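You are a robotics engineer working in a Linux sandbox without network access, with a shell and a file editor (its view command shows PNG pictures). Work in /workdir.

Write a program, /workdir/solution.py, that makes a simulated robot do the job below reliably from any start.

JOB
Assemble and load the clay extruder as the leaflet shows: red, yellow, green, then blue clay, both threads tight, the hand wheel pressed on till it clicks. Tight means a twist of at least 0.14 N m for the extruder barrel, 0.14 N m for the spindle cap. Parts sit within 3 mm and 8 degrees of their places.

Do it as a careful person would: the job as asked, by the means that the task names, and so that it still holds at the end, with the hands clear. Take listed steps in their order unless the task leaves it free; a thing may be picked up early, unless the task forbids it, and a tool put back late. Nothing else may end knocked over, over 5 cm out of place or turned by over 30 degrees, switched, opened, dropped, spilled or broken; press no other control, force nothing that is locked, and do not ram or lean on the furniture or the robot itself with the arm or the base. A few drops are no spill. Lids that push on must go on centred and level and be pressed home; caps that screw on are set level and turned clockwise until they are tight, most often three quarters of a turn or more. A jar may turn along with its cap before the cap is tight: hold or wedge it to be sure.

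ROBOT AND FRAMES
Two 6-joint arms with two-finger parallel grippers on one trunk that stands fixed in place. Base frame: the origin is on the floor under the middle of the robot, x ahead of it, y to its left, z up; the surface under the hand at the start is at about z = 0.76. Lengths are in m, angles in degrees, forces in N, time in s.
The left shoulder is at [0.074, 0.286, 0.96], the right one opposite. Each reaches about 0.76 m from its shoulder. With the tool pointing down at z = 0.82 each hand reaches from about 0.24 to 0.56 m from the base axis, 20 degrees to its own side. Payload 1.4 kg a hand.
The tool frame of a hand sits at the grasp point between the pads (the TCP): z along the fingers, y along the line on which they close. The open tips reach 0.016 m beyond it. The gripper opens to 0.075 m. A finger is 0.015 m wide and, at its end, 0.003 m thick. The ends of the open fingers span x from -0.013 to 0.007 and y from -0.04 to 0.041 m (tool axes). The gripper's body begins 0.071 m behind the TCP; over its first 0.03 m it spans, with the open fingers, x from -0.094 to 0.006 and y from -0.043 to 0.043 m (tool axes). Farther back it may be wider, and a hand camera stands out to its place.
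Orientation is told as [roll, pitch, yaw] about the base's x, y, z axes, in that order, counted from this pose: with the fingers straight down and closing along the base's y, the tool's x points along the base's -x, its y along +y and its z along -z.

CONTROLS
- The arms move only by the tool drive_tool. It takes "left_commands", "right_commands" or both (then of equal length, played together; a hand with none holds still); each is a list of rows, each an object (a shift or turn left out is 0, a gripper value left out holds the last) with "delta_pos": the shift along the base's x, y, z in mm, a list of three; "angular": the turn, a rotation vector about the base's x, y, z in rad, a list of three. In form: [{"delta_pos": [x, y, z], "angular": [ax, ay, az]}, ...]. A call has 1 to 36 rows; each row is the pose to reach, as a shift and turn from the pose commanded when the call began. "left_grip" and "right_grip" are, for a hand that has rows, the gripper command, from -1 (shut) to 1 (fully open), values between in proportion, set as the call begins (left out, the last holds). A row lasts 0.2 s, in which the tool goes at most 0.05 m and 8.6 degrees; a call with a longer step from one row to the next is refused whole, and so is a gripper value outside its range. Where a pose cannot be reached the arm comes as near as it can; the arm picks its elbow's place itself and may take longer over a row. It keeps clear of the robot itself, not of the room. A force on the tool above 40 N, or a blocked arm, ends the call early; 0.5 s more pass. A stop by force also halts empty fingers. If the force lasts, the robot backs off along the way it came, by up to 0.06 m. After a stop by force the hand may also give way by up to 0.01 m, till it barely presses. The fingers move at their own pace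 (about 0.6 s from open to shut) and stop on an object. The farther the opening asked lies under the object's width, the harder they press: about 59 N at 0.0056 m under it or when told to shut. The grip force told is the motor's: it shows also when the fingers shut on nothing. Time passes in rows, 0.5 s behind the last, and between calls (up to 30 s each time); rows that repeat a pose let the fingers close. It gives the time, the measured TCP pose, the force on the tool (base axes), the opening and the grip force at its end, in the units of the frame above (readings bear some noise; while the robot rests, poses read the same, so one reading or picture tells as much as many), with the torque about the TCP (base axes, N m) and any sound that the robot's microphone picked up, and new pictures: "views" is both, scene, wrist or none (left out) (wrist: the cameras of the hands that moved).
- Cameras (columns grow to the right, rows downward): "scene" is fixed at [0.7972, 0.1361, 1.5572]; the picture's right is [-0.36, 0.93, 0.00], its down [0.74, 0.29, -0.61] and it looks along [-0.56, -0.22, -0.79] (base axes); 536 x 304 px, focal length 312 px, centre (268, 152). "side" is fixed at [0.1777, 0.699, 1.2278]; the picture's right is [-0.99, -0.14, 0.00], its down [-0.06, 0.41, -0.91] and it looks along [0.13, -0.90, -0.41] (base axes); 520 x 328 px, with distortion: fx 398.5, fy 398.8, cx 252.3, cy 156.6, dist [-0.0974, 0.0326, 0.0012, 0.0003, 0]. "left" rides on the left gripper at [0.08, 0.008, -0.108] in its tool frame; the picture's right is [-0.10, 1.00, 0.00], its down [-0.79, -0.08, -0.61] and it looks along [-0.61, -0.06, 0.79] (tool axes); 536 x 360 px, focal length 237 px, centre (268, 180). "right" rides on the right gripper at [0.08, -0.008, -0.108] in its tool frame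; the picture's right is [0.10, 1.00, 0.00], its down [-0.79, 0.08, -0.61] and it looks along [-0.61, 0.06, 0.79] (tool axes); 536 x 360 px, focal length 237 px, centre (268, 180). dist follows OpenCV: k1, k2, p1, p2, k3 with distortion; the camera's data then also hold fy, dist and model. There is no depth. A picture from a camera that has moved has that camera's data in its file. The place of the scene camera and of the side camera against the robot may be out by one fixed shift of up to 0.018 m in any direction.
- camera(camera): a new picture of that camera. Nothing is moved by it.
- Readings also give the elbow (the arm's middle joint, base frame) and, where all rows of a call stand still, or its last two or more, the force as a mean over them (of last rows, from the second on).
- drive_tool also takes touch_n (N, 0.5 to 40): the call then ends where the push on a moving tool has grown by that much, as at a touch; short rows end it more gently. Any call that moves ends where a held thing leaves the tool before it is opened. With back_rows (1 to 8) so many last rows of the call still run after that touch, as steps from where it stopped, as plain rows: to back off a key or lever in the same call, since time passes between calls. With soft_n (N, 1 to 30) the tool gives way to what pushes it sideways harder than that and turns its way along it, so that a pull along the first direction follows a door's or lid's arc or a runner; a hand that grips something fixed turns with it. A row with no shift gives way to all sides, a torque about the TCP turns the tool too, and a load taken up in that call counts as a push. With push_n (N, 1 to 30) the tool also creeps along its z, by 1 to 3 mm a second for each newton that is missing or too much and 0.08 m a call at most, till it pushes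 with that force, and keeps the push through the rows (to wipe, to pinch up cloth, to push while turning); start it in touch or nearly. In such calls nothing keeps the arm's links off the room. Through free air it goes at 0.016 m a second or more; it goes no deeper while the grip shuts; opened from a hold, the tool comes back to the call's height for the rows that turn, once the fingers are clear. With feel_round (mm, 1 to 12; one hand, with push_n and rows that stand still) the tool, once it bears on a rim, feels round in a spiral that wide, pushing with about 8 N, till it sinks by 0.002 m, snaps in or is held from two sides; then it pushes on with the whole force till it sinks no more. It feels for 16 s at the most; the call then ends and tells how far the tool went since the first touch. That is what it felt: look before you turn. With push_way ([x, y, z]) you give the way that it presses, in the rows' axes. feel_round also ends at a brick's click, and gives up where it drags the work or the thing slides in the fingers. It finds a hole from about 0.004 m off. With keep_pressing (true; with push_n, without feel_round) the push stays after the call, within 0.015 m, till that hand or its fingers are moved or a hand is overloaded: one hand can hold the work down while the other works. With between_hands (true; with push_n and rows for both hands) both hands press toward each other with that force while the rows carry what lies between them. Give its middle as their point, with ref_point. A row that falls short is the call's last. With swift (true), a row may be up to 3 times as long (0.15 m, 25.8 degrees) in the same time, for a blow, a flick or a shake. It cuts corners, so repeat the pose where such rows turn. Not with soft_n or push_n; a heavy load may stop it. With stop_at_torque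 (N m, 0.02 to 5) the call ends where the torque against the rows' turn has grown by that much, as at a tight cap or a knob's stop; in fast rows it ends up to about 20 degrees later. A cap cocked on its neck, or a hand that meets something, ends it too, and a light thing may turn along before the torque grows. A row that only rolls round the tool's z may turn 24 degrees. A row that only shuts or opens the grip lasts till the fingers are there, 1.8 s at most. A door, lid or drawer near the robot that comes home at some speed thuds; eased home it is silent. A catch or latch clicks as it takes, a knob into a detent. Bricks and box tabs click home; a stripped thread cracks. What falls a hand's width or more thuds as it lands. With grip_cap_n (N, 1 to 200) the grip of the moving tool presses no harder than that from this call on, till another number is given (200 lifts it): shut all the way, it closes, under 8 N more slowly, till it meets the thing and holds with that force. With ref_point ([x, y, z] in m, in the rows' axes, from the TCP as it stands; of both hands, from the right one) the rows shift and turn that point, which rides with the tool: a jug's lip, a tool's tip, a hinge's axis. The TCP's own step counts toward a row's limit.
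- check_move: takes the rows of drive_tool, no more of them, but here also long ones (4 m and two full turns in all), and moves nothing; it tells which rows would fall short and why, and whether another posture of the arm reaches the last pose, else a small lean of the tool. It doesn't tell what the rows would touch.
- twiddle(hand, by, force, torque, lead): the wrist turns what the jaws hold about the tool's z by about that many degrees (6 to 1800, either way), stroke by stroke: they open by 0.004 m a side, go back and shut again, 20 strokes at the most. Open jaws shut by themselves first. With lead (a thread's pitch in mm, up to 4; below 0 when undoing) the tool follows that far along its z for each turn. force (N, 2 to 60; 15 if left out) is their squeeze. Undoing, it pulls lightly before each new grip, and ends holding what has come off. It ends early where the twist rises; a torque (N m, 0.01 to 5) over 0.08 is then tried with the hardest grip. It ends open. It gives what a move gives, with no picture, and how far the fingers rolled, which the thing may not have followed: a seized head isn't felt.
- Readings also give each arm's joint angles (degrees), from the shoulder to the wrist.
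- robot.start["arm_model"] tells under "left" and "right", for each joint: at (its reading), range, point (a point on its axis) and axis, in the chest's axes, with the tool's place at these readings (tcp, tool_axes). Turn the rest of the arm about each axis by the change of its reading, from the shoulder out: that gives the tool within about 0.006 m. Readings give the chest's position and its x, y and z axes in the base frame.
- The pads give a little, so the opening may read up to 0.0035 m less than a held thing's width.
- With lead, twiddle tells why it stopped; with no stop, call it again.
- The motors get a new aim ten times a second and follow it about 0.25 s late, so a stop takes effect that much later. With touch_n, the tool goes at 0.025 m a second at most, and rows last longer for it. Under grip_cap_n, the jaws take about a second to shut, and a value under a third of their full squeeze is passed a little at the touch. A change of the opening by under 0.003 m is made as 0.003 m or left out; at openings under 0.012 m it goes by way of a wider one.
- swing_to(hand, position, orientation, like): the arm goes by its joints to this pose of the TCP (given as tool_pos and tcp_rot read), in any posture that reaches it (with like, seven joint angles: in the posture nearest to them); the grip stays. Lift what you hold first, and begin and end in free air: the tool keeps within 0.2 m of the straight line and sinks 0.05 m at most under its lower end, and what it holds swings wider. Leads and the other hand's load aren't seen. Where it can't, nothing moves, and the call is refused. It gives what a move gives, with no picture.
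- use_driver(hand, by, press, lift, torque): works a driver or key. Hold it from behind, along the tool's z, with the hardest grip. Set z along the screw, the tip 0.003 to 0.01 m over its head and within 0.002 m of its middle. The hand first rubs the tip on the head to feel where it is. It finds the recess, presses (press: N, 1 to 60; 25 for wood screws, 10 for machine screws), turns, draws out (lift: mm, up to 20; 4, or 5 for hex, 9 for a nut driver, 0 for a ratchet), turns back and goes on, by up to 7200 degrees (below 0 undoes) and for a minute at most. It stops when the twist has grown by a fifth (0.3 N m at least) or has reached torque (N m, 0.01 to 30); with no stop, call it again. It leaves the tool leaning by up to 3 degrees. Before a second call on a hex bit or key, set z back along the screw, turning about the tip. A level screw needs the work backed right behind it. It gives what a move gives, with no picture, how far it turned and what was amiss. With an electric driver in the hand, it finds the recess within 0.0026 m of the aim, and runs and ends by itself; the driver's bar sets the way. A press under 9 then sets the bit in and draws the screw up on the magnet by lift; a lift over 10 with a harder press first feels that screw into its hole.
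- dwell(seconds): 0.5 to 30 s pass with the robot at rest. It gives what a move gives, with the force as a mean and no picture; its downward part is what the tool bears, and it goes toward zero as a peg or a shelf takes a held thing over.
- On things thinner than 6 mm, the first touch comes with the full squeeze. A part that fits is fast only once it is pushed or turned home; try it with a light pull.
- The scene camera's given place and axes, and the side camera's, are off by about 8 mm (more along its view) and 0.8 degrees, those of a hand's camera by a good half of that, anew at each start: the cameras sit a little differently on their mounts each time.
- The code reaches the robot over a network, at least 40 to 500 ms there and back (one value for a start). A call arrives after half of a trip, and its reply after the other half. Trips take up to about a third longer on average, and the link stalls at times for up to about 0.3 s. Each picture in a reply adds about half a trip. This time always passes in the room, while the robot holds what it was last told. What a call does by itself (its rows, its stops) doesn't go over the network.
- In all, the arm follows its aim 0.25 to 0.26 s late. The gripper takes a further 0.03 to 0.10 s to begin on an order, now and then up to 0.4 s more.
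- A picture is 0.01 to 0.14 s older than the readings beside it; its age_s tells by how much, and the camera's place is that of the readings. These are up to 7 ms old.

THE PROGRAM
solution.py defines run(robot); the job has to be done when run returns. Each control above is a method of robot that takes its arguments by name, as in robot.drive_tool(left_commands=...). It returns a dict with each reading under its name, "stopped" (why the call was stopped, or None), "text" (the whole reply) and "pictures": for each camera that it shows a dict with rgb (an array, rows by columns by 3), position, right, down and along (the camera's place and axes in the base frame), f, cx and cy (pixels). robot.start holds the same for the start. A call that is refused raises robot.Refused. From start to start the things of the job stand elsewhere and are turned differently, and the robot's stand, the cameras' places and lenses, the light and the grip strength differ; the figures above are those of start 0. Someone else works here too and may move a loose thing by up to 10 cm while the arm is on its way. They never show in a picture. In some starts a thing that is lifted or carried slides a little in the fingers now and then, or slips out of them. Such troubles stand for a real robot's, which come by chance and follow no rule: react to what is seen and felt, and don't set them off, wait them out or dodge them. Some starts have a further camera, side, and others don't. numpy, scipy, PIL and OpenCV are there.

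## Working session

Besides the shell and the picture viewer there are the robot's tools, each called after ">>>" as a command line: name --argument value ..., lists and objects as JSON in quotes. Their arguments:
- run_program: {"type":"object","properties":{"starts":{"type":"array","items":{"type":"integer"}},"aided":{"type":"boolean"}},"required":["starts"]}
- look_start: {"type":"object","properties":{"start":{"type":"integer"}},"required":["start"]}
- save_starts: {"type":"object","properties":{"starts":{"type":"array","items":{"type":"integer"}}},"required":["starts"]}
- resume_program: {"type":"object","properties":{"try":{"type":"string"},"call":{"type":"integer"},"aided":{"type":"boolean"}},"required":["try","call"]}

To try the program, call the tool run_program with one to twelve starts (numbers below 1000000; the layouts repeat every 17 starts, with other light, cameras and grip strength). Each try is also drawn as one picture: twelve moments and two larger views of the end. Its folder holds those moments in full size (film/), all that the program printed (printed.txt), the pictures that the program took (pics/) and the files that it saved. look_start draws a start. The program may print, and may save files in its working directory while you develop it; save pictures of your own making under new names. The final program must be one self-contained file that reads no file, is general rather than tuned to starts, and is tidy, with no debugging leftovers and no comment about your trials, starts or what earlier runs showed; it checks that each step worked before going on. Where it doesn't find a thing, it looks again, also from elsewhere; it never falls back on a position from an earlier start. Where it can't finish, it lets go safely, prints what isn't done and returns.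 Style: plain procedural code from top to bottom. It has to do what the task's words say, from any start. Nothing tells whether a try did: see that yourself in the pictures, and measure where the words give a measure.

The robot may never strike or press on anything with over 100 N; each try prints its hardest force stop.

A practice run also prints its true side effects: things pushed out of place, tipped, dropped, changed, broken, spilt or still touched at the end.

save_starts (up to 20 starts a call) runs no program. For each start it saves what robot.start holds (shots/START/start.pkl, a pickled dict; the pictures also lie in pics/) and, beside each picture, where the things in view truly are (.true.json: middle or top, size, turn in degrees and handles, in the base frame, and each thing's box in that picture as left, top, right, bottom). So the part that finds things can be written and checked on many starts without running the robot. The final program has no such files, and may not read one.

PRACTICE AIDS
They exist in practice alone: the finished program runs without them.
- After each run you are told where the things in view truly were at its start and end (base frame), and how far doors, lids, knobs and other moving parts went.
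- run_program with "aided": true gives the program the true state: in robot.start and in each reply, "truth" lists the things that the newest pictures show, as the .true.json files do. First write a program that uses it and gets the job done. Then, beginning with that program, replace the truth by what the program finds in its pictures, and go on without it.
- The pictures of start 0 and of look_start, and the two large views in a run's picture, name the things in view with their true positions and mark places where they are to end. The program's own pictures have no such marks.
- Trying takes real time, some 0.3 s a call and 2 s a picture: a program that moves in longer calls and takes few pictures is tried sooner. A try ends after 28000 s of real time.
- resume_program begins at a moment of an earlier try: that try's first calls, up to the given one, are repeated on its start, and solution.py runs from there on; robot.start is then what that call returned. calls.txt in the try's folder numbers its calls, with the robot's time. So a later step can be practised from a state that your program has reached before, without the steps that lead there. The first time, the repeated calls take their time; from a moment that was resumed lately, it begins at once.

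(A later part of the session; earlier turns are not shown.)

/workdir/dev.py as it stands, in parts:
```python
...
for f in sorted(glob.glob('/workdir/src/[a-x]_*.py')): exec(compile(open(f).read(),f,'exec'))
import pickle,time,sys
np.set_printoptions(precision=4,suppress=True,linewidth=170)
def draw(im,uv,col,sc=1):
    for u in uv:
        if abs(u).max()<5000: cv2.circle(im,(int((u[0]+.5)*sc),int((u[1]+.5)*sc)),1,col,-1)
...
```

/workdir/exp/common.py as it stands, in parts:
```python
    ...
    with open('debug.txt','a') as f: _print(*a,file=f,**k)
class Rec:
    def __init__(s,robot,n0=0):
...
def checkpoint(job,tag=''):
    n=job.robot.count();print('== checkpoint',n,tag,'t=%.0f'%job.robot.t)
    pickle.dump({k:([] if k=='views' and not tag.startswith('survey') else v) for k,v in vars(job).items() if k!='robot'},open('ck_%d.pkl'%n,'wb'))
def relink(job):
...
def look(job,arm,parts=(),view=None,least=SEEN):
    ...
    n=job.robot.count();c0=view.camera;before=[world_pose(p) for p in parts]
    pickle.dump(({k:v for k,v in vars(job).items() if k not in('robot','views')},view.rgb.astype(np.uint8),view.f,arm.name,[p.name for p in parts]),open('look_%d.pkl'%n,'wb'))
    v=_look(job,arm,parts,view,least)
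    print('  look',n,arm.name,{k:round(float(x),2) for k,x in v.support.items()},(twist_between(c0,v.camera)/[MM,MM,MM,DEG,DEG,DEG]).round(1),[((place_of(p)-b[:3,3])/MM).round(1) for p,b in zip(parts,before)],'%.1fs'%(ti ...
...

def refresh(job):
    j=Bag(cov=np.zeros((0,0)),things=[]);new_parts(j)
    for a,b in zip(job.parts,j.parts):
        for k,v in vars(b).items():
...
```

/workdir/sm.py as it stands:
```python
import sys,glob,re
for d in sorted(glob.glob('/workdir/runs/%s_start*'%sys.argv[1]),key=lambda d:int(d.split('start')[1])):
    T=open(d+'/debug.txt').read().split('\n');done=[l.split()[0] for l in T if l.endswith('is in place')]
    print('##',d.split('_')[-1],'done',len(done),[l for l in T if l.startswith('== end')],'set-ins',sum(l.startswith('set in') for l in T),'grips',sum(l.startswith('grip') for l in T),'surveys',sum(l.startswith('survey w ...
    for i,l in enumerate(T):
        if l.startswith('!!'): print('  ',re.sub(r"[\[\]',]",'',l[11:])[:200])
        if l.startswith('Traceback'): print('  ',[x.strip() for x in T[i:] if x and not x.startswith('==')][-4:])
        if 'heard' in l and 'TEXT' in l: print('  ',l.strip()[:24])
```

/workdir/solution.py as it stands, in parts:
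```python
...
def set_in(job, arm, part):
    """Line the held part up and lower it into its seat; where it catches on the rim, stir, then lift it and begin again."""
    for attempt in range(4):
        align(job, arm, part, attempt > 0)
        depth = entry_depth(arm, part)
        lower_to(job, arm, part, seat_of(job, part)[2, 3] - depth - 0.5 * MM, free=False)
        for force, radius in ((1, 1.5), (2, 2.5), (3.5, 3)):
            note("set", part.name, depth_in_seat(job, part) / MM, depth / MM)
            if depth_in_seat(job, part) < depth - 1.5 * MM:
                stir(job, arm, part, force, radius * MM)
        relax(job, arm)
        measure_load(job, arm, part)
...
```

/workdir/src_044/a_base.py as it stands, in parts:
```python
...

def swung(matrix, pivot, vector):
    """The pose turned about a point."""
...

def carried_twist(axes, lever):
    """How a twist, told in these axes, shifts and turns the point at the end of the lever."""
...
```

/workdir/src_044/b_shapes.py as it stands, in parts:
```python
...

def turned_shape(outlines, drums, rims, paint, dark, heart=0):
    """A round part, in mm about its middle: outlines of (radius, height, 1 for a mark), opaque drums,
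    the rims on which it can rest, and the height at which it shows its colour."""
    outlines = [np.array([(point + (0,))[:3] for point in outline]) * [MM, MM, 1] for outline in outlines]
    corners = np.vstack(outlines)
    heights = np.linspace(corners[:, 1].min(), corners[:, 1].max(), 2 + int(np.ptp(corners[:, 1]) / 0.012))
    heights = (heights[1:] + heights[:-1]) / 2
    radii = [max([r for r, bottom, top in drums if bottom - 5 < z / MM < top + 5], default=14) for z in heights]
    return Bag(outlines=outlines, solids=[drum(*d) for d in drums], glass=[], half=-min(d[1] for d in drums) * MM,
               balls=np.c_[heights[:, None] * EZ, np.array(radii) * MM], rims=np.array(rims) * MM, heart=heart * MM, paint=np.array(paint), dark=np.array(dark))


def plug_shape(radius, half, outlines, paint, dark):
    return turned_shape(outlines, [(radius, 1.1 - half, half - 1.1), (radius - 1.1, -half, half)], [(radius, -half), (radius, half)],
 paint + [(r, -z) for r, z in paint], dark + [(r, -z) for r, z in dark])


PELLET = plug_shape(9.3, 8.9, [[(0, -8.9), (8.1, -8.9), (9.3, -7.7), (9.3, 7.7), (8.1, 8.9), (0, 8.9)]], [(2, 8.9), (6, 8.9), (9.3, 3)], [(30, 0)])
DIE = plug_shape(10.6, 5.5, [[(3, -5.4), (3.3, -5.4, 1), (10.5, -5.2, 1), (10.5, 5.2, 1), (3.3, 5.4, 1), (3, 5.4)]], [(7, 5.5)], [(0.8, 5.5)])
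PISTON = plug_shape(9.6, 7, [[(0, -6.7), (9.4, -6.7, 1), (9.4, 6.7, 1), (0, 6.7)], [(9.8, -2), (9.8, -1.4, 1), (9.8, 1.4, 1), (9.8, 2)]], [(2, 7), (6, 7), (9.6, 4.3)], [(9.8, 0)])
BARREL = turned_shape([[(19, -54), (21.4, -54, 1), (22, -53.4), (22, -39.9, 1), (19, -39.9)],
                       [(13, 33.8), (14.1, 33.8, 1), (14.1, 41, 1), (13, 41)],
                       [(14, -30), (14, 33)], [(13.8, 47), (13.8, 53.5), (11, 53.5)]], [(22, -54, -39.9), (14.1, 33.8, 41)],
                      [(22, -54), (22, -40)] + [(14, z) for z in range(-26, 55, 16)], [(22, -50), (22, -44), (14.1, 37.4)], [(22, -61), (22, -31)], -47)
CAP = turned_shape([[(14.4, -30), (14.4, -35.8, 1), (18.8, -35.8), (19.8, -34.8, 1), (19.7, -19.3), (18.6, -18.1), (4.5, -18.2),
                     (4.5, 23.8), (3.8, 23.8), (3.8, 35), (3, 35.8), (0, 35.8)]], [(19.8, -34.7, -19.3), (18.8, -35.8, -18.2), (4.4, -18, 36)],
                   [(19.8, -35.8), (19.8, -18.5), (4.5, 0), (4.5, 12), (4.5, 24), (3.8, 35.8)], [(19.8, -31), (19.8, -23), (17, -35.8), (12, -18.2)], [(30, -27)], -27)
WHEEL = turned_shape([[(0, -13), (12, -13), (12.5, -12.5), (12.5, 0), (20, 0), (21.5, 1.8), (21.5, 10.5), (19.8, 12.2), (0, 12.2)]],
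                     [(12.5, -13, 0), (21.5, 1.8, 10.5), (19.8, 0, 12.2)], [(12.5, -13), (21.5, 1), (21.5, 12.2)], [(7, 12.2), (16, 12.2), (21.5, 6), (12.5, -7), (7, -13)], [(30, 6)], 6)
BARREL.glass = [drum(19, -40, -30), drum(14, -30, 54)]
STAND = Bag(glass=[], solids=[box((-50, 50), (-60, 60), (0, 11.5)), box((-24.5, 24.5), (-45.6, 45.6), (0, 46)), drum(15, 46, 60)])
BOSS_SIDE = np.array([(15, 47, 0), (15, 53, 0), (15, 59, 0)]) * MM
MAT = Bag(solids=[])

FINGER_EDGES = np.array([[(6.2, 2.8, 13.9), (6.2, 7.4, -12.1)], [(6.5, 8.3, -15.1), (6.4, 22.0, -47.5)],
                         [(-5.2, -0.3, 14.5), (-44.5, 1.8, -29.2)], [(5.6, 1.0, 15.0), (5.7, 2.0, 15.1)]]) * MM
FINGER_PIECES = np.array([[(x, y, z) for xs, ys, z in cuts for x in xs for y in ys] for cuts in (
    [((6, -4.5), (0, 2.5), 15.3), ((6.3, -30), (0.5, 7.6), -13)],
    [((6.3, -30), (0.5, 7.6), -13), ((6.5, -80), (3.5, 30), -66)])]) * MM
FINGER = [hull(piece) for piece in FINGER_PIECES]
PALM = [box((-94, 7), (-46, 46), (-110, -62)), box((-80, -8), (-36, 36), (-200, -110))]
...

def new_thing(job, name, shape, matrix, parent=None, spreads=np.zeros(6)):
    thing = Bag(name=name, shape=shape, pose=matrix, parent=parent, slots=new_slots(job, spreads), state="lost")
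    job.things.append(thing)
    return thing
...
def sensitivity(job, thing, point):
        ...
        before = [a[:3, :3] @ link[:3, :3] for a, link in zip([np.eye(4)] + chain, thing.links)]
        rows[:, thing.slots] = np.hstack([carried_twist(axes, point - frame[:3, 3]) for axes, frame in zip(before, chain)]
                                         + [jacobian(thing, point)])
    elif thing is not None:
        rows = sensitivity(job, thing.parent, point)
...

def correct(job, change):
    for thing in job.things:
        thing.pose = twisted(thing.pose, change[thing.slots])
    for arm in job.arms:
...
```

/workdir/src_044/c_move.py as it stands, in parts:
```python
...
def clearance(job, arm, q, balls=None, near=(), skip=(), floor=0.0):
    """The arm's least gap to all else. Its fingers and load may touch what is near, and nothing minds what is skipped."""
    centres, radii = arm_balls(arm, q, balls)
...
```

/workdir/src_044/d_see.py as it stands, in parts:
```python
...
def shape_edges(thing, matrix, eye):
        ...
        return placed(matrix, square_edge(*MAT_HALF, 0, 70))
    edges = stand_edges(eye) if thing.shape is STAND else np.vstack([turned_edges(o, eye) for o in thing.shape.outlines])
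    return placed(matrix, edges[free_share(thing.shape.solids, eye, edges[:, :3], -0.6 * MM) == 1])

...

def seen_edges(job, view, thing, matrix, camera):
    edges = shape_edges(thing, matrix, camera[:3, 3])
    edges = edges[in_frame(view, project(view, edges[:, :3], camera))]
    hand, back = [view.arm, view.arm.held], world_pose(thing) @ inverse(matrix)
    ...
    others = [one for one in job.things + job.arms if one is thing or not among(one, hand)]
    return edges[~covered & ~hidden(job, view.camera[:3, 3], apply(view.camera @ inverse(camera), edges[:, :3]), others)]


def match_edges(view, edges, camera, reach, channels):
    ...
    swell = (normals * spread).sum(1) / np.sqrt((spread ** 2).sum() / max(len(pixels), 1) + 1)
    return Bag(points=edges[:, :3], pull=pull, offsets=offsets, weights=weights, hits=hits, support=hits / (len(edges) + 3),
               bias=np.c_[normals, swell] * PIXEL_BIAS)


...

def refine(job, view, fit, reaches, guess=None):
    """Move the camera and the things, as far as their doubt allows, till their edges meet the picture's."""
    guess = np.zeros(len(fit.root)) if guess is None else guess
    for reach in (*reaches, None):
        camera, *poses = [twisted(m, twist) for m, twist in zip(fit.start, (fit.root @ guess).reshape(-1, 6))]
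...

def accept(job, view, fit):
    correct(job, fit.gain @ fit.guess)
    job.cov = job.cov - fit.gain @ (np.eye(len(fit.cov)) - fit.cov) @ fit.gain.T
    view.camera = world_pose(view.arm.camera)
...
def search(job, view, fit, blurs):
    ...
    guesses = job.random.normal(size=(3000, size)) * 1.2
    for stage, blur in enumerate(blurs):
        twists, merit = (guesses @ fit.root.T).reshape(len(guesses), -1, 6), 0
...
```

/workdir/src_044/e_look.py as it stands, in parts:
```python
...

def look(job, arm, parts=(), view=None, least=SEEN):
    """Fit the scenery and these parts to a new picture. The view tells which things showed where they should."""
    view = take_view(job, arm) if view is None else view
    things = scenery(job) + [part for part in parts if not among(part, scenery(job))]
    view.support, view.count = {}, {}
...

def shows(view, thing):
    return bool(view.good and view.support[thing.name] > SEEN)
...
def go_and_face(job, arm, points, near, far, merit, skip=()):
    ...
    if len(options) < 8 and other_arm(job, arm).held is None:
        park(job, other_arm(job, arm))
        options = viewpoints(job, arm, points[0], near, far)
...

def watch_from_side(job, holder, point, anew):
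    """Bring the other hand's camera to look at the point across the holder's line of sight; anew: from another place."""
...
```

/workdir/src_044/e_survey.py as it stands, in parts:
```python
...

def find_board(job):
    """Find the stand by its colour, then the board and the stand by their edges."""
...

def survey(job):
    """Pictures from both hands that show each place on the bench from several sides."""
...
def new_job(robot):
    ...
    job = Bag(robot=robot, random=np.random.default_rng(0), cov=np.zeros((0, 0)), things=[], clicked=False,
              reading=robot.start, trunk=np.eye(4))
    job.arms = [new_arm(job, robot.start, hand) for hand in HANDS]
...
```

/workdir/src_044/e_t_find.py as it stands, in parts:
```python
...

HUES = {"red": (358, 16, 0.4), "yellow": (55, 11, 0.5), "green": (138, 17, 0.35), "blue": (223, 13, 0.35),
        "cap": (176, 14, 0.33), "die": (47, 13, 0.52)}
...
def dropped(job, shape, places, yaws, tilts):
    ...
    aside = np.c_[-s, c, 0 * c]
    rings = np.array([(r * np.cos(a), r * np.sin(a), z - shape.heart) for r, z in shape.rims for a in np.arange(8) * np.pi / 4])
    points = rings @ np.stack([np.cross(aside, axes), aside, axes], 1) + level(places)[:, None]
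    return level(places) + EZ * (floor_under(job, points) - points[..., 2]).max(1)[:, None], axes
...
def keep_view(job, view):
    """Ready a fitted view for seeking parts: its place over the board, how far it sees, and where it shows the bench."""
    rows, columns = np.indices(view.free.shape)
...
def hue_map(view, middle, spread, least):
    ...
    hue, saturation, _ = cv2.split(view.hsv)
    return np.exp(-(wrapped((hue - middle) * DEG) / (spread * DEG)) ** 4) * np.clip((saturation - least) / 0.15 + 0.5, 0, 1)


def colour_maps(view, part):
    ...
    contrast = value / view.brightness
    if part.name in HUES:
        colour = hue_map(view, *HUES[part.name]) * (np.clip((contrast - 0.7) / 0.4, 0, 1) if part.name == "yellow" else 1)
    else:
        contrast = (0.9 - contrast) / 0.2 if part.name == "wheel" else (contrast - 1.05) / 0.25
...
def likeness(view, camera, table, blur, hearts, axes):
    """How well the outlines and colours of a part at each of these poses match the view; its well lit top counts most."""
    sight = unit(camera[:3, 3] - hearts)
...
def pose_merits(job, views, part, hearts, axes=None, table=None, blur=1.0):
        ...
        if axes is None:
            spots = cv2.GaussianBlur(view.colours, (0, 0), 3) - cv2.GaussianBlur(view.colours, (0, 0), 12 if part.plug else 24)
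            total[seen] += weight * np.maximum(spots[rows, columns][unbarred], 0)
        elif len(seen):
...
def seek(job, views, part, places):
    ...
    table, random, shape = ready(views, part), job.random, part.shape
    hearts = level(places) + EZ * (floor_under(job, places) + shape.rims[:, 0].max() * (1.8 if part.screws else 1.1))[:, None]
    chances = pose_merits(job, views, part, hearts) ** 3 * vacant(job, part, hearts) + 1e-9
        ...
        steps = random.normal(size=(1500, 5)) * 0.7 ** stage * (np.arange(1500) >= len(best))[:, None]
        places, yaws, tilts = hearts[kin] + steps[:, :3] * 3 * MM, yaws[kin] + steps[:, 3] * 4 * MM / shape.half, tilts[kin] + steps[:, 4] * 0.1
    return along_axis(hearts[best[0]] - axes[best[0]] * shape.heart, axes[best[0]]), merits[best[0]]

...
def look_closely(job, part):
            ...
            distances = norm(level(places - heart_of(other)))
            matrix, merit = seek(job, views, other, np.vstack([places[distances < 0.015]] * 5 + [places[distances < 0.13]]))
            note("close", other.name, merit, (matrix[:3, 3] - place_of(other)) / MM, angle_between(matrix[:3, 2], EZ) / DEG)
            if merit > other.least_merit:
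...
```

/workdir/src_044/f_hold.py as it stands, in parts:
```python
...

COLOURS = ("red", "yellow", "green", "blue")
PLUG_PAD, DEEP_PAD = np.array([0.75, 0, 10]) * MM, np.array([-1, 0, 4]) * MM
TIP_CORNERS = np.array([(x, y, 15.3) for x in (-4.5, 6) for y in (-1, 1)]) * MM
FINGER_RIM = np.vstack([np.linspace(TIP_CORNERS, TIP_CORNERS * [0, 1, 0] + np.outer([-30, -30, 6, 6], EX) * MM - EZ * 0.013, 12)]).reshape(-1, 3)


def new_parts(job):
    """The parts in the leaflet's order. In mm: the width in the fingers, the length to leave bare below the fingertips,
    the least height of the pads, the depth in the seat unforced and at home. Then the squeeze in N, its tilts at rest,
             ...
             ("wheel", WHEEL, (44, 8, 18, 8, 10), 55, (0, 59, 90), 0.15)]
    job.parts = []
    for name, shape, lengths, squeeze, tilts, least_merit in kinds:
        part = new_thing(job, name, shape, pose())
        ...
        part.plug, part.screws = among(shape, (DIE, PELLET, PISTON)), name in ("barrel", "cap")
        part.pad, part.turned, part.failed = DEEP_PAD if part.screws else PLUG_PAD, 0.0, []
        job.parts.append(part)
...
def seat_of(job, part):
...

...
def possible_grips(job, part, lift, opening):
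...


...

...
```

```bash
cd /workdir && cat > /tmp/p.py <<'E'
from ed import *
between('b_shapes.py','def turned_shape','FINGER_EDGES','''def turned_shape(outlines, drums, rims, paint, dark, heart=0):
    """A round part, in mm about its middle. Outlines are rows of (radius, height), with a 1 where an edge shows;
    drums are opaque (radius, bottom, top); it can rest on the rims; it has its colour on the rings of paint and
    lacks it on the dark ones; the heart is the height at which most of its colour lies."""
    outlines = [np.array([(point + (0,))[:3] for point in outline]) * [MM, MM, 1] for outline in outlines]
    corners = np.vstack(outlines)
    heights = np.linspace(corners[:, 1].min(), corners[:, 1].max(), 2 + int(np.ptp(corners[:, 1]) / 0.012))
    heights = (heights[1:] + heights[:-1]) / 2
    radii = [max([r for r, bottom, top in drums if bottom - 5 < z / MM < top + 5], default=14) for z in heights]
    return Bag(outlines=outlines, solids=[drum(*d) for d in drums], glass=[], half=-min(d[1] for d in drums) * MM,
               balls=np.c_[heights[:, None] * EZ, np.array(radii) * MM], rims=np.array(rims) * MM,
               heart=heart * MM, paint=np.array(paint), dark=np.array(dark))


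def plug_shape(radius, half, outlines, paint, dark):
    """A short cylinder that is the same at both ends."""
    return turned_shape(outlines, drums=[(radius, 1.1 - half, half - 1.1), (radius - 1.1, -half, half)],
                        rims=[(radius, -half), (radius, half)],
                        paint=paint + [(r, -z) for r, z in paint], dark=dark + [(r, -z) for r, z in dark])


PELLET = plug_shape(
    9.3, 8.9, outlines=[[(0, -8.9), (8.1, -8.9), (9.3, -7.7), (9.3, 7.7), (8.1, 8.9), (0, 8.9)]],
    paint=[(2, 8.9), (6, 8.9), (9.3, 3)], dark=[(30, 0)])
DIE = plug_shape(
    10.6, 5.5, outlines=[[(3, -5.4), (3.3, -5.4, 1), (10.5, -5.2, 1), (10.5, 5.2, 1), (3.3, 5.4, 1), (3, 5.4)]],
    paint=[(7, 5.5)], dark=[(0.8, 5.5)])
PISTON = plug_shape(
    9.6, 7, outlines=[[(0, -6.7), (9.4, -6.7, 1), (9.4, 6.7, 1), (0, 6.7)],
                      [(9.8, -2), (9.8, -1.4, 1), (9.8, 1.4, 1), (9.8, 2)]],
    paint=[(2, 7), (6, 7), (9.6, 4.3)], dark=[(9.8, 0)])
BARREL = turned_shape(
    outlines=[[(19, -54), (21.4, -54, 1), (22, -53.4), (22, -39.9, 1), (19, -39.9)],
              [(13, 33.8), (14.1, 33.8, 1), (14.1, 41, 1), (13, 41)],
              [(14, -30), (14, 33)], [(13.8, 47), (13.8, 53.5), (11, 53.5)]],
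    drums=[(22, -54, -39.9), (14.1, 33.8, 41)],
    rims=[(22, -54), (22, -40)] + [(14, z) for z in range(-26, 55, 16)],
    paint=[(22, -50), (22, -44), (14.1, 37.4)], dark=[(22, -61), (22, -31)], heart=-47)
BARREL.glass = [drum(19, -40, -30), drum(14, -30, 54)]
CAP = turned_shape(
    outlines=[[(14.4, -30), (14.4, -35.8, 1), (18.8, -35.8), (19.8, -34.8, 1), (19.7, -19.3), (18.6, -18.1),
               (4.5, -18.2), (4.5, 23.8), (3.8, 23.8), (3.8, 35), (3, 35.8), (0, 35.8)]],
    drums=[(19.8, -34.7, -19.3), (18.8, -35.8, -18.2), (4.4, -18, 36)],
    rims=[(19.8, -35.8), (19.8, -18.5), (4.5, 0), (4.5, 12), (4.5, 24), (3.8, 35.8)],
    paint=[(19.8, -31), (19.8, -23), (17, -35.8), (12, -18.2)], dark=[(30, -27)], heart=-27)
WHEEL = turned_shape(
    outlines=[[(0, -13), (12, -13), (12.5, -12.5), (12.5, 0), (20, 0), (21.5, 1.8), (21.5, 10.5), (19.8, 12.2),
               (0, 12.2)]],
    drums=[(12.5, -13, 0), (21.5, 1.8, 10.5), (19.8, 0, 12.2)],
    rims=[(12.5, -13), (21.5, 1), (21.5, 12.2)],
    paint=[(7, 12.2), (16, 12.2), (21.5, 6), (12.5, -7), (7, -13)], dark=[(30, 6)], heart=6)
STAND = Bag(glass=[], solids=[box((-50, 50), (-60, 60), (0, 11.5)), box((-24.5, 24.5), (-45.6, 45.6), (0, 46)),
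                              drum(15, 46, 60)])
BOSS_SIDE = np.array([(15, 47, 0), (15, 53, 0), (15, 59, 0)]) * MM
MAT = Bag(solids=[])

''')
sub('b_shapes.py','''        rows[:, thing.slots] = np.hstack([carried_twist(axes, point - frame[:3, 3]) for axes, frame in zip(before, chain)]
                                         + [jacobian(thing, point)])
''','''        twists = [carried_twist(axes, point - frame[:3, 3]) for axes, frame in zip(before, chain)]
        rows[:, thing.slots] = np.hstack(twists + [jacobian(thing, point)])
''')
sub('b_shapes.py','''def new_thing(job, name, shape, matrix, parent=None, spreads=np.zeros(6)):
''','''def new_thing(job, name, shape, matrix, parent=None, spreads=np.zeros(6)):
    """A thing's pose is told in its parent's frame. Its state is lost, loose, held or fitted."""
''')
sub('b_shapes.py','''def correct(job, change):
''','''def correct(job, change):
    """Apply a change of all the unknowns."""
''')
sub('c_move.py','''"""The arm's least gap to all else. Its fingers and load may touch what is near, and nothing minds what is skipped."""''',
 '''"""The arm's least gap to all but what is skipped. Its fingers and its load may touch what is near."""''')
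sub('d_see.py','''    edges = stand_edges(eye) if thing.shape is STAND else np.vstack([turned_edges(o, eye) for o in thing.shape.outlines])
''','''    if thing.shape is STAND:
        edges = stand_edges(eye)
    else:
        edges = np.vstack([turned_edges(outline, eye) for outline in thing.shape.outlines])
''')
sub('d_see.py','''def seen_edges(job, view, thing, matrix, camera):
''','''def seen_edges(job, view, thing, matrix, camera):
    """The edges of the thing at this pose that neither the room nor the camera's own hand hides."""
''')
sub('d_see.py','''    return edges[~covered & ~hidden(job, view.camera[:3, 3], apply(view.camera @ inverse(camera), edges[:, :3]), others)]
''','''    covered |= hidden(job, view.camera[:3, 3], apply(view.camera @ inverse(camera), edges[:, :3]), others)
    return edges[~covered]
''')
sub('d_see.py','''    return Bag(points=edges[:, :3], pull=pull, offsets=offsets, weights=weights, hits=hits, support=hits / (len(edges) + 3),
               bias=np.c_[normals, swell] * PIXEL_BIAS)
''','''    return Bag(points=edges[:, :3], pull=pull, offsets=offsets, weights=weights, hits=hits,
               support=hits / (len(edges) + 3), bias=np.c_[normals, swell] * PIXEL_BIAS)
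''')
between('d_see.py','    for reach in (*reaches, None):','def accept','''    for reach in reaches:
        camera, poses, matches = match_all(job, view, fit, guess, reach)
        rows = np.vstack([np.c_[m.pull, np.cross(m.points - matrix[:3, 3], m.pull)] @ fit.root[6 * i + 6:6 * i + 12]
                          - np.c_[m.pull, np.cross(m.points - camera[:3, 3], m.pull)] @ fit.root[:6]
                          for i, (m, matrix) in enumerate(zip(matches, poses))])
        offsets, weights = np.concatenate([m.offsets for m in matches]), np.concatenate([m.weights for m in matches])
        rows = np.hstack([rows, block_diag(*[m.bias for m in matches])])
        step = np.zeros(rows.shape[1])
        for scale in np.geomspace(max(reach / 2, 0.5), max(reach / 5, 0.5), 5):
            trust = weights / (1 + ((offsets - rows @ step) / scale) ** 2) ** 1.5 / PIXEL_NOISE ** 2
            information = rows.T @ (rows * trust[:, None]) + np.eye(len(step))
            step = np.linalg.solve(information, rows.T @ (trust * offsets) - np.r_[guess, np.zeros(3 * len(matches))])
        guess = guess + step[:len(guess)]
    camera, poses, matches = match_all(job, view, fit, guess, 2)
    hits, count = sum(m.hits for m in matches), sum(len(m.points) for m in matches)
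    return Bag(gain=fit.gain, guess=guess, cov=np.linalg.inv(information)[:len(guess), :len(guess)], camera=camera,
               poses=poses, matches=matches, hits=hits, support=hits / (count + 3))


''')
sub('d_see.py','def refine(','''def match_all(job, view, fit, guess, reach):
    """The poses of the camera and the things at this guess, and the matches of their edges."""
    camera, *poses = [twisted(matrix, twist) for matrix, twist in zip(fit.start, (fit.root @ guess).reshape(-1, 6))]
    matches = [match_edges(view, seen_edges(job, view, thing, matrix, camera), camera, reach,
                           CHANNELS.get(thing.name, (1, 1, 1))) for thing, matrix in zip(fit.things, poses)]
    return camera, poses, matches


def refine(''')
sub('d_see.py','''def accept(job, view, fit):
''','''def accept(job, view, fit):
    """Take the fit into what is known of the arms and the things."""
''')
between('e_look.py','def watch_from_side',None,'''def round_the_boss(job):
    return ring_of_points(place_of(job.stand) + EZ * BRIDGE_TOP, 0.035)


def watch_from_side(job, holder, point, anew):
    """Bring the other hand's camera to see the point across the holder's line of sight; anew: from another place."""
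    sight, last = unit(point - place_of(holder.camera)), place_of(other_arm(job, holder).camera)

    def merit(eyes):
        rays = unit(eyes - point)
        return (norm(np.cross(rays, sight)) - 3 * norm(eyes - point) - abs(rays[:, 2] - 0.35)
                + 5 * anew * np.minimum(norm(eyes - last), 0.08))

    points = np.vstack([point, ring_of_points(point + EZ * 0.01, 0.01), round_the_boss(job)])
    go_and_face(job, other_arm(job, holder), points, 0.13, 0.27, merit, job.parts + [job.stand])
''')
between('e_survey.py','def find_board','def survey','''def overlook_stand(job, arm):
    points = floor_points(job, 0.04)
    overlook(job, arm, points, np.exp(-norm(points - place_of(job.stand)) / 0.1))


def find_board(job):
    """Find the stand by its colour, then the board and the stand by their edges."""
    for attempt in range(10):
        arm = job.arms[attempt % 2]
        overlook_stand(job, arm)
        view = take_view(job, arm)
        shift, twist = (2 + attempt ** 2) * MM, (1 + attempt) * DEG
        for spot in teal_spots(view):
            put(job, job.board, "loose", None, pose(spot - STAND_ON_BOARD), [0.025, 0.025, 0], [0, 0, 3 * DEG])
            put(job, job.stand, "loose", job.board, pose(spot), [shift, shift, 0], [0, 0, twist])
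            fit = search(job, view, new_fit(job, view, scenery(job)), WIDE)
            note("board", arm.name, spot, [m.support for m in fit.matches])
            if min(match.support for match in fit.matches) > SURE:
                doubt(job, job.board, [0.2, 0.2, 0])
                start = new_fit(job, view, scenery(job))
                twists = [twist_between(a, b) for a, b in zip(start.start, [fit.camera] + fit.poses)]
                guess = np.linalg.solve(start.root, np.concatenate(twists))
                return accept(job, view, refine(job, view, start, NEAR, guess))
    raise Trouble("the board and the stand are nowhere to be seen")


def find_stand(job):
    """Find the stand anew on the known board."""
    for attempt in range(6):
        arm = job.arms[attempt % 2]
        overlook_stand(job, arm)
        view = look(job, arm, least=SURE)
        if view.good and view.support["stand"] > SURE:
            return
        before = world_pose(job.stand)
        for spot in teal_spots(view):
            for yaw in np.array([0, 30, -30, 60, -60, 90]) * DEG:
                guess = pose(spot, turn(yaw * EZ) @ before[:3, :3])
                put(job, job.stand, "loose", job.board, guess, [0.015, 0.015, 0], [0, 0, 12 * DEG])
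                fit = search(job, view, new_fit(job, view, [job.board, job.stand]), WIDE)
                if fit.matches[1].support > SURE:
                    return accept(job, view, fit)
        put(job, job.stand, "loose", job.board, before, [3 * MM, 3 * MM, 0], [0, 0, 3 * DEG])
    raise Trouble("the stand is nowhere to be seen")


''')
f='e_t_find.py'
sub(f,'''    rings = np.array([(r * np.cos(a), r * np.sin(a), z - shape.heart) for r, z in shape.rims for a in np.arange(8) * np.pi / 4])
''','''    rings = np.array([r * heading(a) + EZ * (z - shape.heart) for r, z in shape.rims for a in np.arange(8) * np.pi / 4])
''')
sub(f,'"""Ready a fitted view for seeking parts: its place over the board, how far it sees, and where it shows the bench."""','"""Ready a fitted view for seeking parts: its place over the board, how far it sees, where it shows the bench."""')
sub(f,'''    return np.exp(-(wrapped((hue - middle) * DEG) / (spread * DEG)) ** 4) * np.clip((saturation - least) / 0.15 + 0.5, 0, 1)
''','''    off_hue = wrapped((hue - middle) * DEG) / (spread * DEG)
    return np.exp(-off_hue ** 4) * np.clip((saturation - least) / 0.15 + 0.5, 0, 1)
''')
sub(f,'''    if part.name in HUES:
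        colour = hue_map(view, *HUES[part.name]) * (np.clip((contrast - 0.7) / 0.4, 0, 1) if part.name == "yellow" else 1)
''','''    if part.name == "yellow":
        colour = hue_map(view, *HUES[part.name]) * np.clip((contrast - 0.7) / 0.4, 0, 1)
    elif part.name in HUES:
        colour = hue_map(view, *HUES[part.name])
''')
sub(f,'"""How well the outlines and colours of a part at each of these poses match the view; its well lit top counts most."""','"""How well a part\'s outlines and colours at each of these poses match the view; its well lit top counts most."""')
sub(f,'''            spots = cv2.GaussianBlur(view.colours, (0, 0), 3) - cv2.GaussianBlur(view.colours, (0, 0), 12 if part.plug else 24)
''','''            surround = cv2.GaussianBlur(view.colours, (0, 0), 12 if part.plug else 24)
            spots = cv2.GaussianBlur(view.colours, (0, 0), 3) - surround
''')
between(f,'    hearts = level(places) + EZ * (floor_under','    for stage, blur','''    count, height, share_at_rest = (20000, 1.8, 0.9) if part.screws else (8000, 1.1, 0.3)
    hearts = level(places) + EZ * (floor_under(job, places) + shape.rims[:, 0].max() * height)[:, None]
    chances = pose_merits(job, views, part, hearts) ** 3 * vacant(job, part, hearts) + 1e-9
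    places = places[random.choice(len(places), count, p=chances / chances.sum())]
    places = places + random.normal(size=(count, 3)) * 2 * MM
    yaws = random.uniform(0, 2 * np.pi, count)
    tilts = np.where(random.random(count) < share_at_rest, part.rest_tilts[0], random.choice(7, count) * 30 * DEG)
''')
sub(f,'''        places, yaws, tilts = hearts[kin] + steps[:, :3] * 3 * MM, yaws[kin] + steps[:, 3] * 4 * MM / shape.half, tilts[kin] + steps[:, 4] * 0.1
''','''        places = hearts[kin] + steps[:, :3] * 3 * MM
        yaws, tilts = yaws[kin] + steps[:, 3] * 4 * MM / shape.half, tilts[kin] + steps[:, 4] * 0.1
''')
sub(f,'''            matrix, merit = seek(job, views, other, np.vstack([places[distances < 0.015]] * 5 + [places[distances < 0.13]]))
''','''            nearby = np.vstack([places[distances < 0.015]] * 5 + [places[distances < 0.13]])
            matrix, merit = seek(job, views, other, nearby)
''')
sub(f,'''HUES = {"red"''','''# Hue and its spread in degrees, and the least saturation.
HUES = {"red"''')
f='f_hold.py'
between(f,'FINGER_RIM =','def new_parts','''FINGER_WAIST = np.array([(x, y, -13) for x in (-30, 6) for y in (-1, 1)]) * MM
FINGER_RIM = np.linspace(TIP_CORNERS, FINGER_WAIST, 12).reshape(-1, 3)

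# The parts in the leaflet's order. In mm: the width in the fingers, the length to leave bare below the fingertips,
# the least height of the pads, the depth in the seat unforced and at home. Then the squeeze in N, the tilts at rest
# in degrees, and the least merit of a true find.
KINDS = [("die", DIE, (22, 4.2, 5.5, 5, 5.5), 25, (0, 90), 0.2),
         ("barrel", BARREL, (28, 58, 58, 7.3, 13.3), 40, (95,), 0.12),
         ("red", PELLET, (19, 7.5, 9, 8, 88.6), 6, (0, 90), 0.28),
         ("yellow", PELLET, (19, 7.5, 9, 8, 70.6), 6, (0, 90), 0.28),
         ("green", PELLET, (19, 7.5, 9, 8, 52.6), 6, (0, 90), 0.28),
         ("blue", PELLET, (19, 7.5, 9, 8, 34.6), 6, (0, 90), 0.28),
         ("piston", PISTON, (20, 5.5, 7, 8, 16.6), 20, (0, 90), 0.115),
         ("cap", CAP, (40, -6, 9, 6, 12), 45, (107, 0), 0.14),
         ("wheel", WHEEL, (44, 8, 18, 8, 10), 55, (0, 59, 90), 0.15)]


''')
between(f,'    """The parts in the leaflet\'s order. In mm','    job.parts = []','')
sub(f,'in kinds:','in KINDS:')
sub(f,'COLOURS = ("red", "yellow", "green", "blue")\n','')
between(f,'    boss = world_pose(job.stand) @','def postures_over','''    seat = world_pose(job.stand) @ pose(EZ * BOSS_TOP)
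    for below in (job.barrel, job.cap):
        if job.parts.index(part) <= job.parts.index(below):
            break
        middle = world_pose(below) if below.state == "fitted" else seat @ pose(EZ * (below.shape.half - below.home))
        seat = middle @ pose(EZ * below.shape.half)
    return seat


'''.replace('job.parts.index(part) <= job.parts.index(below)','part.rank <= below.rank'))
sub(f,'''    for name, shape, lengths, squeeze, tilts, least_merit in KINDS:''','''    for rank, (name, shape, lengths, squeeze, tilts, least_merit) in enumerate(KINDS):''')
sub(f,'''part.pad, part.turned, part.failed = DEEP_PAD if part.screws else PLUG_PAD, 0.0, []''','''part.rank, part.pad, part.turned, part.failed = rank, DEEP_PAD if part.screws else PLUG_PAD, 0.0, []''')
between(f,'            for failed in part.failed:','def rest_pose','''            for failed in part.failed:
                apart = tools - failed
                unlike = norm(apart[:, :3, :3].reshape(-1, 9)) / 0.7 + norm(apart[:, :3, 3]) / 0.04
                merits -= 1.3 * np.exp(-unlike ** 2)
            for best in np.arange(len(leans)) * rolls.shape[1] + merits.reshape(rolls.shape).argmax(1):
                if merits[best] > -6:
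                    grips.append(Bag(arm=arm, flip=flip, lean=leans.flat[best], opening=opening, merit=merits[best],
                                     in_part=in_part[best]))
    return grips


''')
between(f,'    spots = apply(job.board.pose','    if tilt == 0:','''    spots = [(x, y, 0) for x in (-0.1, -0.06, -0.02, 0.02, 0.06) for y in np.arange(-0.24, 0.25, 0.04)]
    poses = rest_pose(part.shape, apply(job.board.pose, spots)[:, None], np.arange(0, 360, 15) * DEG, tilt)
    centres = poses[..., None, :3, 3] + part.shape.balls[:, 2:3] * poses[..., None, :3, 2]
    gaps = np.min([distance_to_thing(thing, centres) for thing in present(job, [part])], 0)
    room = (gaps - part.shape.balls[:, 3]).min(-1)
    merits, free = np.full(room.shape, -2.0), room > 0.015
    for (hand, lean), at_seat in part.seat_merits.items():
        if at_seat > -3 and lean % 10 == 0:
            tools = poses[free] @ grip_in_part(part, 0.0, lean * DEG)
            at_rest = tool_merits(job, job.arms[HANDS.index(hand)], part, tools, wide_enough(part))
            merits[free] = np.maximum(merits[free], at_seat + at_rest)
''')
sub(f,'''    merits = tool_merits(job, arm, part, tools, wide_enough(part)) + 1.5 * places[1] - 2 * norm(tools[:, :3, 3] - place_of(part))
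''','''    distances = norm(tools[:, :3, 3] - place_of(part))
    merits = tool_merits(job, arm, part, tools, wide_enough(part)) + 1.5 * places[1] - 2 * distances
''')
sub(f,'''        if set_grip(job, arm, 0, squeeze, rows)[arm.name + "_grasp_force"] > 0.5 * min(squeeze, 20) or arm.opening < 0.01:
''','''        force = set_grip(job, arm, 0, squeeze, rows)[arm.name + "_grasp_force"]
        if force > 0.5 * min(squeeze, 20) or arm.opening < 0.01:
''')
sub(f,'''    put(job, part, "held", arm, tool @ held, np.array([1.5, 0.3, 1.5]) * MM, np.array([0.7, 3, 0.7]) * DEG, tool[:3, :3])
''','''    shift, tilt = np.array([1.5, 0.3, 1.5]) * MM, np.array([0.7, 3, 0.7]) * DEG
    put(job, part, "held", arm, tool @ held, shift, tilt, tool[:3, :3])
''')
sub(f,'''        end, way = apply(landing(job, arm, part, seat[2])[1], -EZ * part.shape.half), jacobian(arm, lower_end(part))[:3, 1]
        return lower_end(part), seat - end, way
''','''        end = apply(landing(job, arm, part, seat[2])[1], -EZ * part.shape.half)
        return lower_end(part), seat - end, jacobian(arm, lower_end(part))[:3, 1]
''')
sub(f,'slide(job, arm, shifted(tool_for(part, grip), EZ * 0.0), 0.012)','slide(job, arm, tool_for(part, grip), 0.012)')
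sub(f,'''seat

\n\ndef lower_end''','''seat

def lower_end''') if 'seat\n\n\ndef lower_end' in open('src/'+f).read() and 0 else None
s=open('src/'+f).read().replace('to its seat\n\n\ndef lower_end','to its seat\n\ndef lower_end');open('src/'+f,'w').write(s)
between(f,'def note(',None,'')
f='g_fit.py'
sub(f,'"""Line the held part up and lower it into its seat; where it catches on the rim, stir, then lift it and begin again."""','"""Line the held part up and lower it into its seat. Where it catches on the rim, stir, or lift it and try again."""')
sub(f,'''    merits = np.mean([likeness(view, view.camera, table, 1, hearts, np.tile(EZ, (len(hearts), 1))) for view in views], 0)
''','''    axes = np.tile(EZ, (len(hearts), 1))
    merits = np.mean([likeness(view, view.camera, table, 1, hearts, axes) for view in views], 0)
''')
sub(f,'''        share = np.average([view.support[part.name] for view in views], weights=[view.count[part.name] + 1 for view in views])
''','''        weights = [view.count[part.name] + 1 for view in views]
        share = np.average([view.support[part.name] for view in views], weights=weights)
''')
sub(f,'ring_of_points(place_of(job.stand) + EZ * BRIDGE_TOP, 0.035)])','round_the_boss(job)])')
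sub(f,'''def reach_round(''','''def stroke_path(job, arm, part, grip):
    path = turning_range(job, arm, part, grip)
    if len(path) < 8:
        raise Trouble("there is no room to turn the %s" % part.name)
    return path


def reach_round(''')
between(f,'    arm, grip, _ = max(options','    park(job, other_arm','''    arm, grip, _ = max(options, key=lambda one: len(turning_range(job, one[0], part, one[1])) - abs(one[2] - 45) / 10)
    path = stroke_path(job, arm, part, grip)
    note("turning", arm.name, _, len(path))
''')
sub(f,'''    path = turning_range(job, arm, part, grip)
    slide(''','''    path = stroke_path(job, arm, part, grip)
    slide(''')
sub(f,'''        path = turning_range(job, arm, part, grip)
        follow(''','''        path = stroke_path(job, arm, part, grip)
        follow(''')
sub('/workdir/exp/common.py','class Rec:','''COLOURS=("red","yellow","green","blue")
def note(*words):
    print(*[np.round(w, 2) if not isinstance(w, (str, bool)) else w for w in words])
class Rec:''')
sub('/workdir/dev.py','import pickle,time,sys','''import pickle,time,sys
COLOURS=("red","yellow","green","blue")
def note(*words):
    print(*[np.round(w, 2) if not isinstance(w, (str, bool)) else w for w in words])''')
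open('/workdir/build.py','w').write('''import sys,glob,re
files=sorted(glob.glob('/workdir/src/[a-x]_*.py'))+sys.argv[1:]
text='\\n\\n'.join(open(f).read().rstrip('\\n')+'\\n' for f in files)
if len(sys.argv)==1: text=re.sub(r'(?m)^ +note\\(.*\\n','',text)
open('/workdir/solution.py','w').write(text)
''')
E
PYTHONPATH=. python /tmp/p.py && python build.py && awk 'length>120{print FNR": "$0}' solution.py; grep -n "note(" solution.py; wc solution.py; python -c "import ast;ast.parse(open('solution.py').read())"
```

```text
  2200  13924 105581 solution.py
```

```bash
cd /workdir && cat > /tmp/p.py <<'E'
from ed import *
sub('e_survey.py','''              reading=robot.start, trunk=np.eye(4))''','''              reading=robot.start, trunk=np.eye(4), setbacks=(Trouble, robot.Refused, np.linalg.LinAlgError))''')
sub('h_job.py','except (Trouble, job.robot.Refused) as trouble','except job.setbacks as trouble',0)
sub('h_job.py','except (Trouble, robot.Refused) as trouble','except job.setbacks as trouble',0)
sub('h_job.py','''    for attempt in range(3):
        try:
            free_hands(job)
            for arm in job.arms:
                if arm.held is not None and attempt < 2:
                    set_down(job, arm, arm.held)
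''','''    for attempt in range(4):
        try:
            free_hands(job)
            for arm in job.arms:
                if arm.held is not None and attempt < 2:
                    set_down(job, arm, arm.held)
                elif arm.held is not None:
                    let_down(job, arm, arm.held)
''')
sub('f_hold.py','def measure_load','''def let_down(job, arm, part):
    """Lower the held part onto whatever lies beneath it and let go."""
    lower_to(job, arm, part, floor_under(job, lower_end(part)), free=False, may_stop=True, touch_n=8)
    let_go(job, arm)
    back_off(job, arm)


def measure_load''')
sub('h_job.py','''def persist(job, part):
''','''def persist(job, part):
    """Mount the part, beginning again from where things stand after each setback."""
''')
sub('/workdir/exp/common.py','def refresh(job):\n','def refresh(job):\n    job.setbacks=(Trouble,job.robot.Refused,np.linalg.LinAlgError)\n')
sub('/workdir/exp/common.py',"if k!='robot'},open('ck_","if k not in('robot','setbacks')},open('ck_")
sub('/workdir/exp/common.py',"if k not in('robot','views')}","if k not in('robot','views','setbacks')}")
E
PYTHONPATH=. python /tmp/p.py && python build.py && cat > lint.py <<'E'
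import ast,collections,builtins,re
src=open('solution.py').read();T=ast.parse(src)
loads=collections.Counter(n.id for n in ast.walk(T) if isinstance(n,ast.Name) and isinstance(n.ctx,ast.Load))
top=[]
for n in T.body:
    if isinstance(n,(ast.FunctionDef,ast.ClassDef)): top.append(n.name)
    elif isinstance(n,ast.Assign): top+=[x.id for t in n.targets for x in ast.walk(t) if isinstance(x,ast.Name) and isinstance(x.ctx,ast.Store)]
    elif isinstance(n,(ast.Import,ast.ImportFrom)): top+=[a.asname or a.name for a in n.names]
print('unused top',[t for t in top if not loads[t]],'twice',[t for t,c in collections.Counter(top).items() if c>1])
for f in T.body:
    if isinstance(f,ast.FunctionDef):
        st={n.id for n in ast.walk(f) if isinstance(n,ast.Name) and isinstance(n.ctx,ast.Store)}|{a.arg for a in ast.walk(f) if isinstance(a,ast.arg)}|{g.name for g in ast.walk(f) if isinstance(g,(ast.FunctionDef,ast.ExceptHandler)) and g is not f and g.name}
        ld={n.id for n in ast.walk(f) if isinstance(n,ast.Name) and isinstance(n.ctx,ast.Load)}
        if st-ld-{'_'}: print(f.name,'unused',st-ld-{'_'})
        und=ld-st-set(top)-set(dir(builtins))
        if und: print(f.name,'undefined',und)
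        sh=st&set(top)
        if sh: print(f.name,'shadows',sh)
print([i+1 for i,l in enumerate(src.split('\n')) if len(l)>120 or l!=l.rstrip()], len(re.findall('\n\n\n\n',src)))
# default arguments that no call overrides, attributes never read
for f in T.body:
    if isinstance(f,ast.FunctionDef) and f.args.defaults:
        names=[a.arg for a in f.args.args];used=set()
        for c in ast.walk(T):
            if isinstance(c,ast.Call) and getattr(c.func,'id','')==f.name:
                used|=set(names[:len(c.args)])|{k.arg for k in c.keywords}
                if any(isinstance(a,ast.Starred) for a in c.args) or any(k.arg is None for k in c.keywords): used|=set(names)
        x=[a for a in names[-len(f.args.defaults):] if a not in used]
        if x: print(f.name,'default never overridden',x)
rd={n.attr for n in ast.walk(T) if isinstance(n,ast.Attribute) and isinstance(n.ctx,ast.Load)}
wr={n.attr for n in ast.walk(T) if isinstance(n,ast.Attribute) and isinstance(n.ctx,ast.Store)}|{k.arg for c in ast.walk(T) if isinstance(c,ast.Call) and getattr(c.func,'id','')=='Bag' for k in c.keywords}
print('attrs never read',wr-rd)
E
python lint.py
```

```text
unused top ['swung'] twice []
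postures_over unused {'job'}
landing unused {'job'}
turning_range shadows {'run'}
[] 0
look default never overridden ['view']
attrs never read set()
```

```bash
cd /workdir && cat > /tmp/p.py <<'E'
from ed import *
between('a_base.py','def swung','def carried_twist','')
for f in ('f_hold.py','g_fit.py'):
    sub(f,'postures_over(job, arm,','postures_over(arm,',0)
sub('f_hold.py','landing(job, arm,','landing(arm,',0)
sub('g_fit.py','''    run = max(np.split(np.arange(len(q)), np.flatnonzero(~fine)), key=len)
    return q[run[fine[run]]]''','''    stretch = max(np.split(np.arange(len(q)), np.flatnonzero(~fine)), key=len)
    return q[stretch[fine[stretch]]]''')
between('e_look.py','def look(','    things = scenery(job) +','''def fit_scene(job, view, parts, least):
    """Fit the scenery and these parts to the picture. The view then tells which things showed where they should."""
''')
sub('e_look.py','def shows(view','''def look(job, arm, parts=(), least=SEEN):
    return fit_scene(job, take_view(job, arm), parts, least)


def shows(view''')
sub('/workdir/exp/common.py','v=_look(job,arm,parts,view,least)','v=fit_scene(job,view,parts,least)')
sub('/workdir/dev.py','def draw(','''def look(job,arm,parts=(),view=None,least=SEEN): return fit_scene(job,view,parts,least)
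def draw(''')
E
PYTHONPATH=. python /tmp/p.py && python build.py && python lint.py && cat > cmp.py <<'E'
import glob,pickle,sys,numpy as np
def env(d):
    g={}
    for f in sorted(glob.glob('/workdir/%s/[a-x]_*.py'%d)): exec(compile(open(f).read(),f,'exec'),g)
    g['note']=lambda *a:None
    return g
import dev
res=[]
for d in ('src_044','src'):
    g=env(d);out=[]
    def fix(job):
        for t in job.things: t.shape=dict(die=g['DIE'],barrel=g['BARREL'],piston=g['PISTON'],cap=g['CAP'],wheel=g['WHEEL'],stand=g['STAND'],mat=g['MAT'],**{c:g['PELLET'] for c in dev.COLOURS}).get(t.name)
        for i,p in enumerate(job.parts): p.rank=i
    job=dev.load_ck('044:46',26);fix(job)
    for p in job.parts:
        out.append(g['seat_of'](job,p).ravel())
    for p in (job.die,job.cap):
        gr=g['choose_grip'](job,p,True);out.append(np.r_[gr.lean,gr.merit,gr.in_part.ravel()])
    n=sorted(int(f.split('_')[-1][:-4]) for f in glob.glob('runs/044_start46/look_*.pkl'))[12]
    job,arm,view,parts=dev.load_look('044:46',n);fix(job)
    v=g['fit_scene'](job,view,parts,.45) if 'fit_scene' in g else g['look'](job,arm,parts,view)
    out.append(v.camera.ravel());v=g['keep_view'](job,v)
    for p in (job.yellow,job.cap):
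        m,s=g['seek'](job,[v],p,g['floor_points'](job,.004));out.append(np.r_[m.ravel(),s])
    j=g['Bag'](cov=np.zeros((0,0)),things=[]);g['new_parts'](j);out.append(np.array([[p.width,p.bare,p.waist,p.entry,p.home,p.squeeze,p.least_merit] for p in j.parts]).ravel())
    out.append(g['FINGER_RIM'].ravel())
    res.append(out)
print([float(abs(a-b).max()) for a,b in zip(*res)])
E
OMP_NUM_THREADS=1 python cmp.py
```

```text
unused top ['run'] twice []
[] 0
attrs never read set()
[0.0, 0.0, 0.0, 0.0, 0.0, 0.0, 0.0, 0.0, 0.0, 0.0, 0.0, 0.0, 0.0, 0.0, 6.938893903907228e-18, 3.469446951953614e-18]
```

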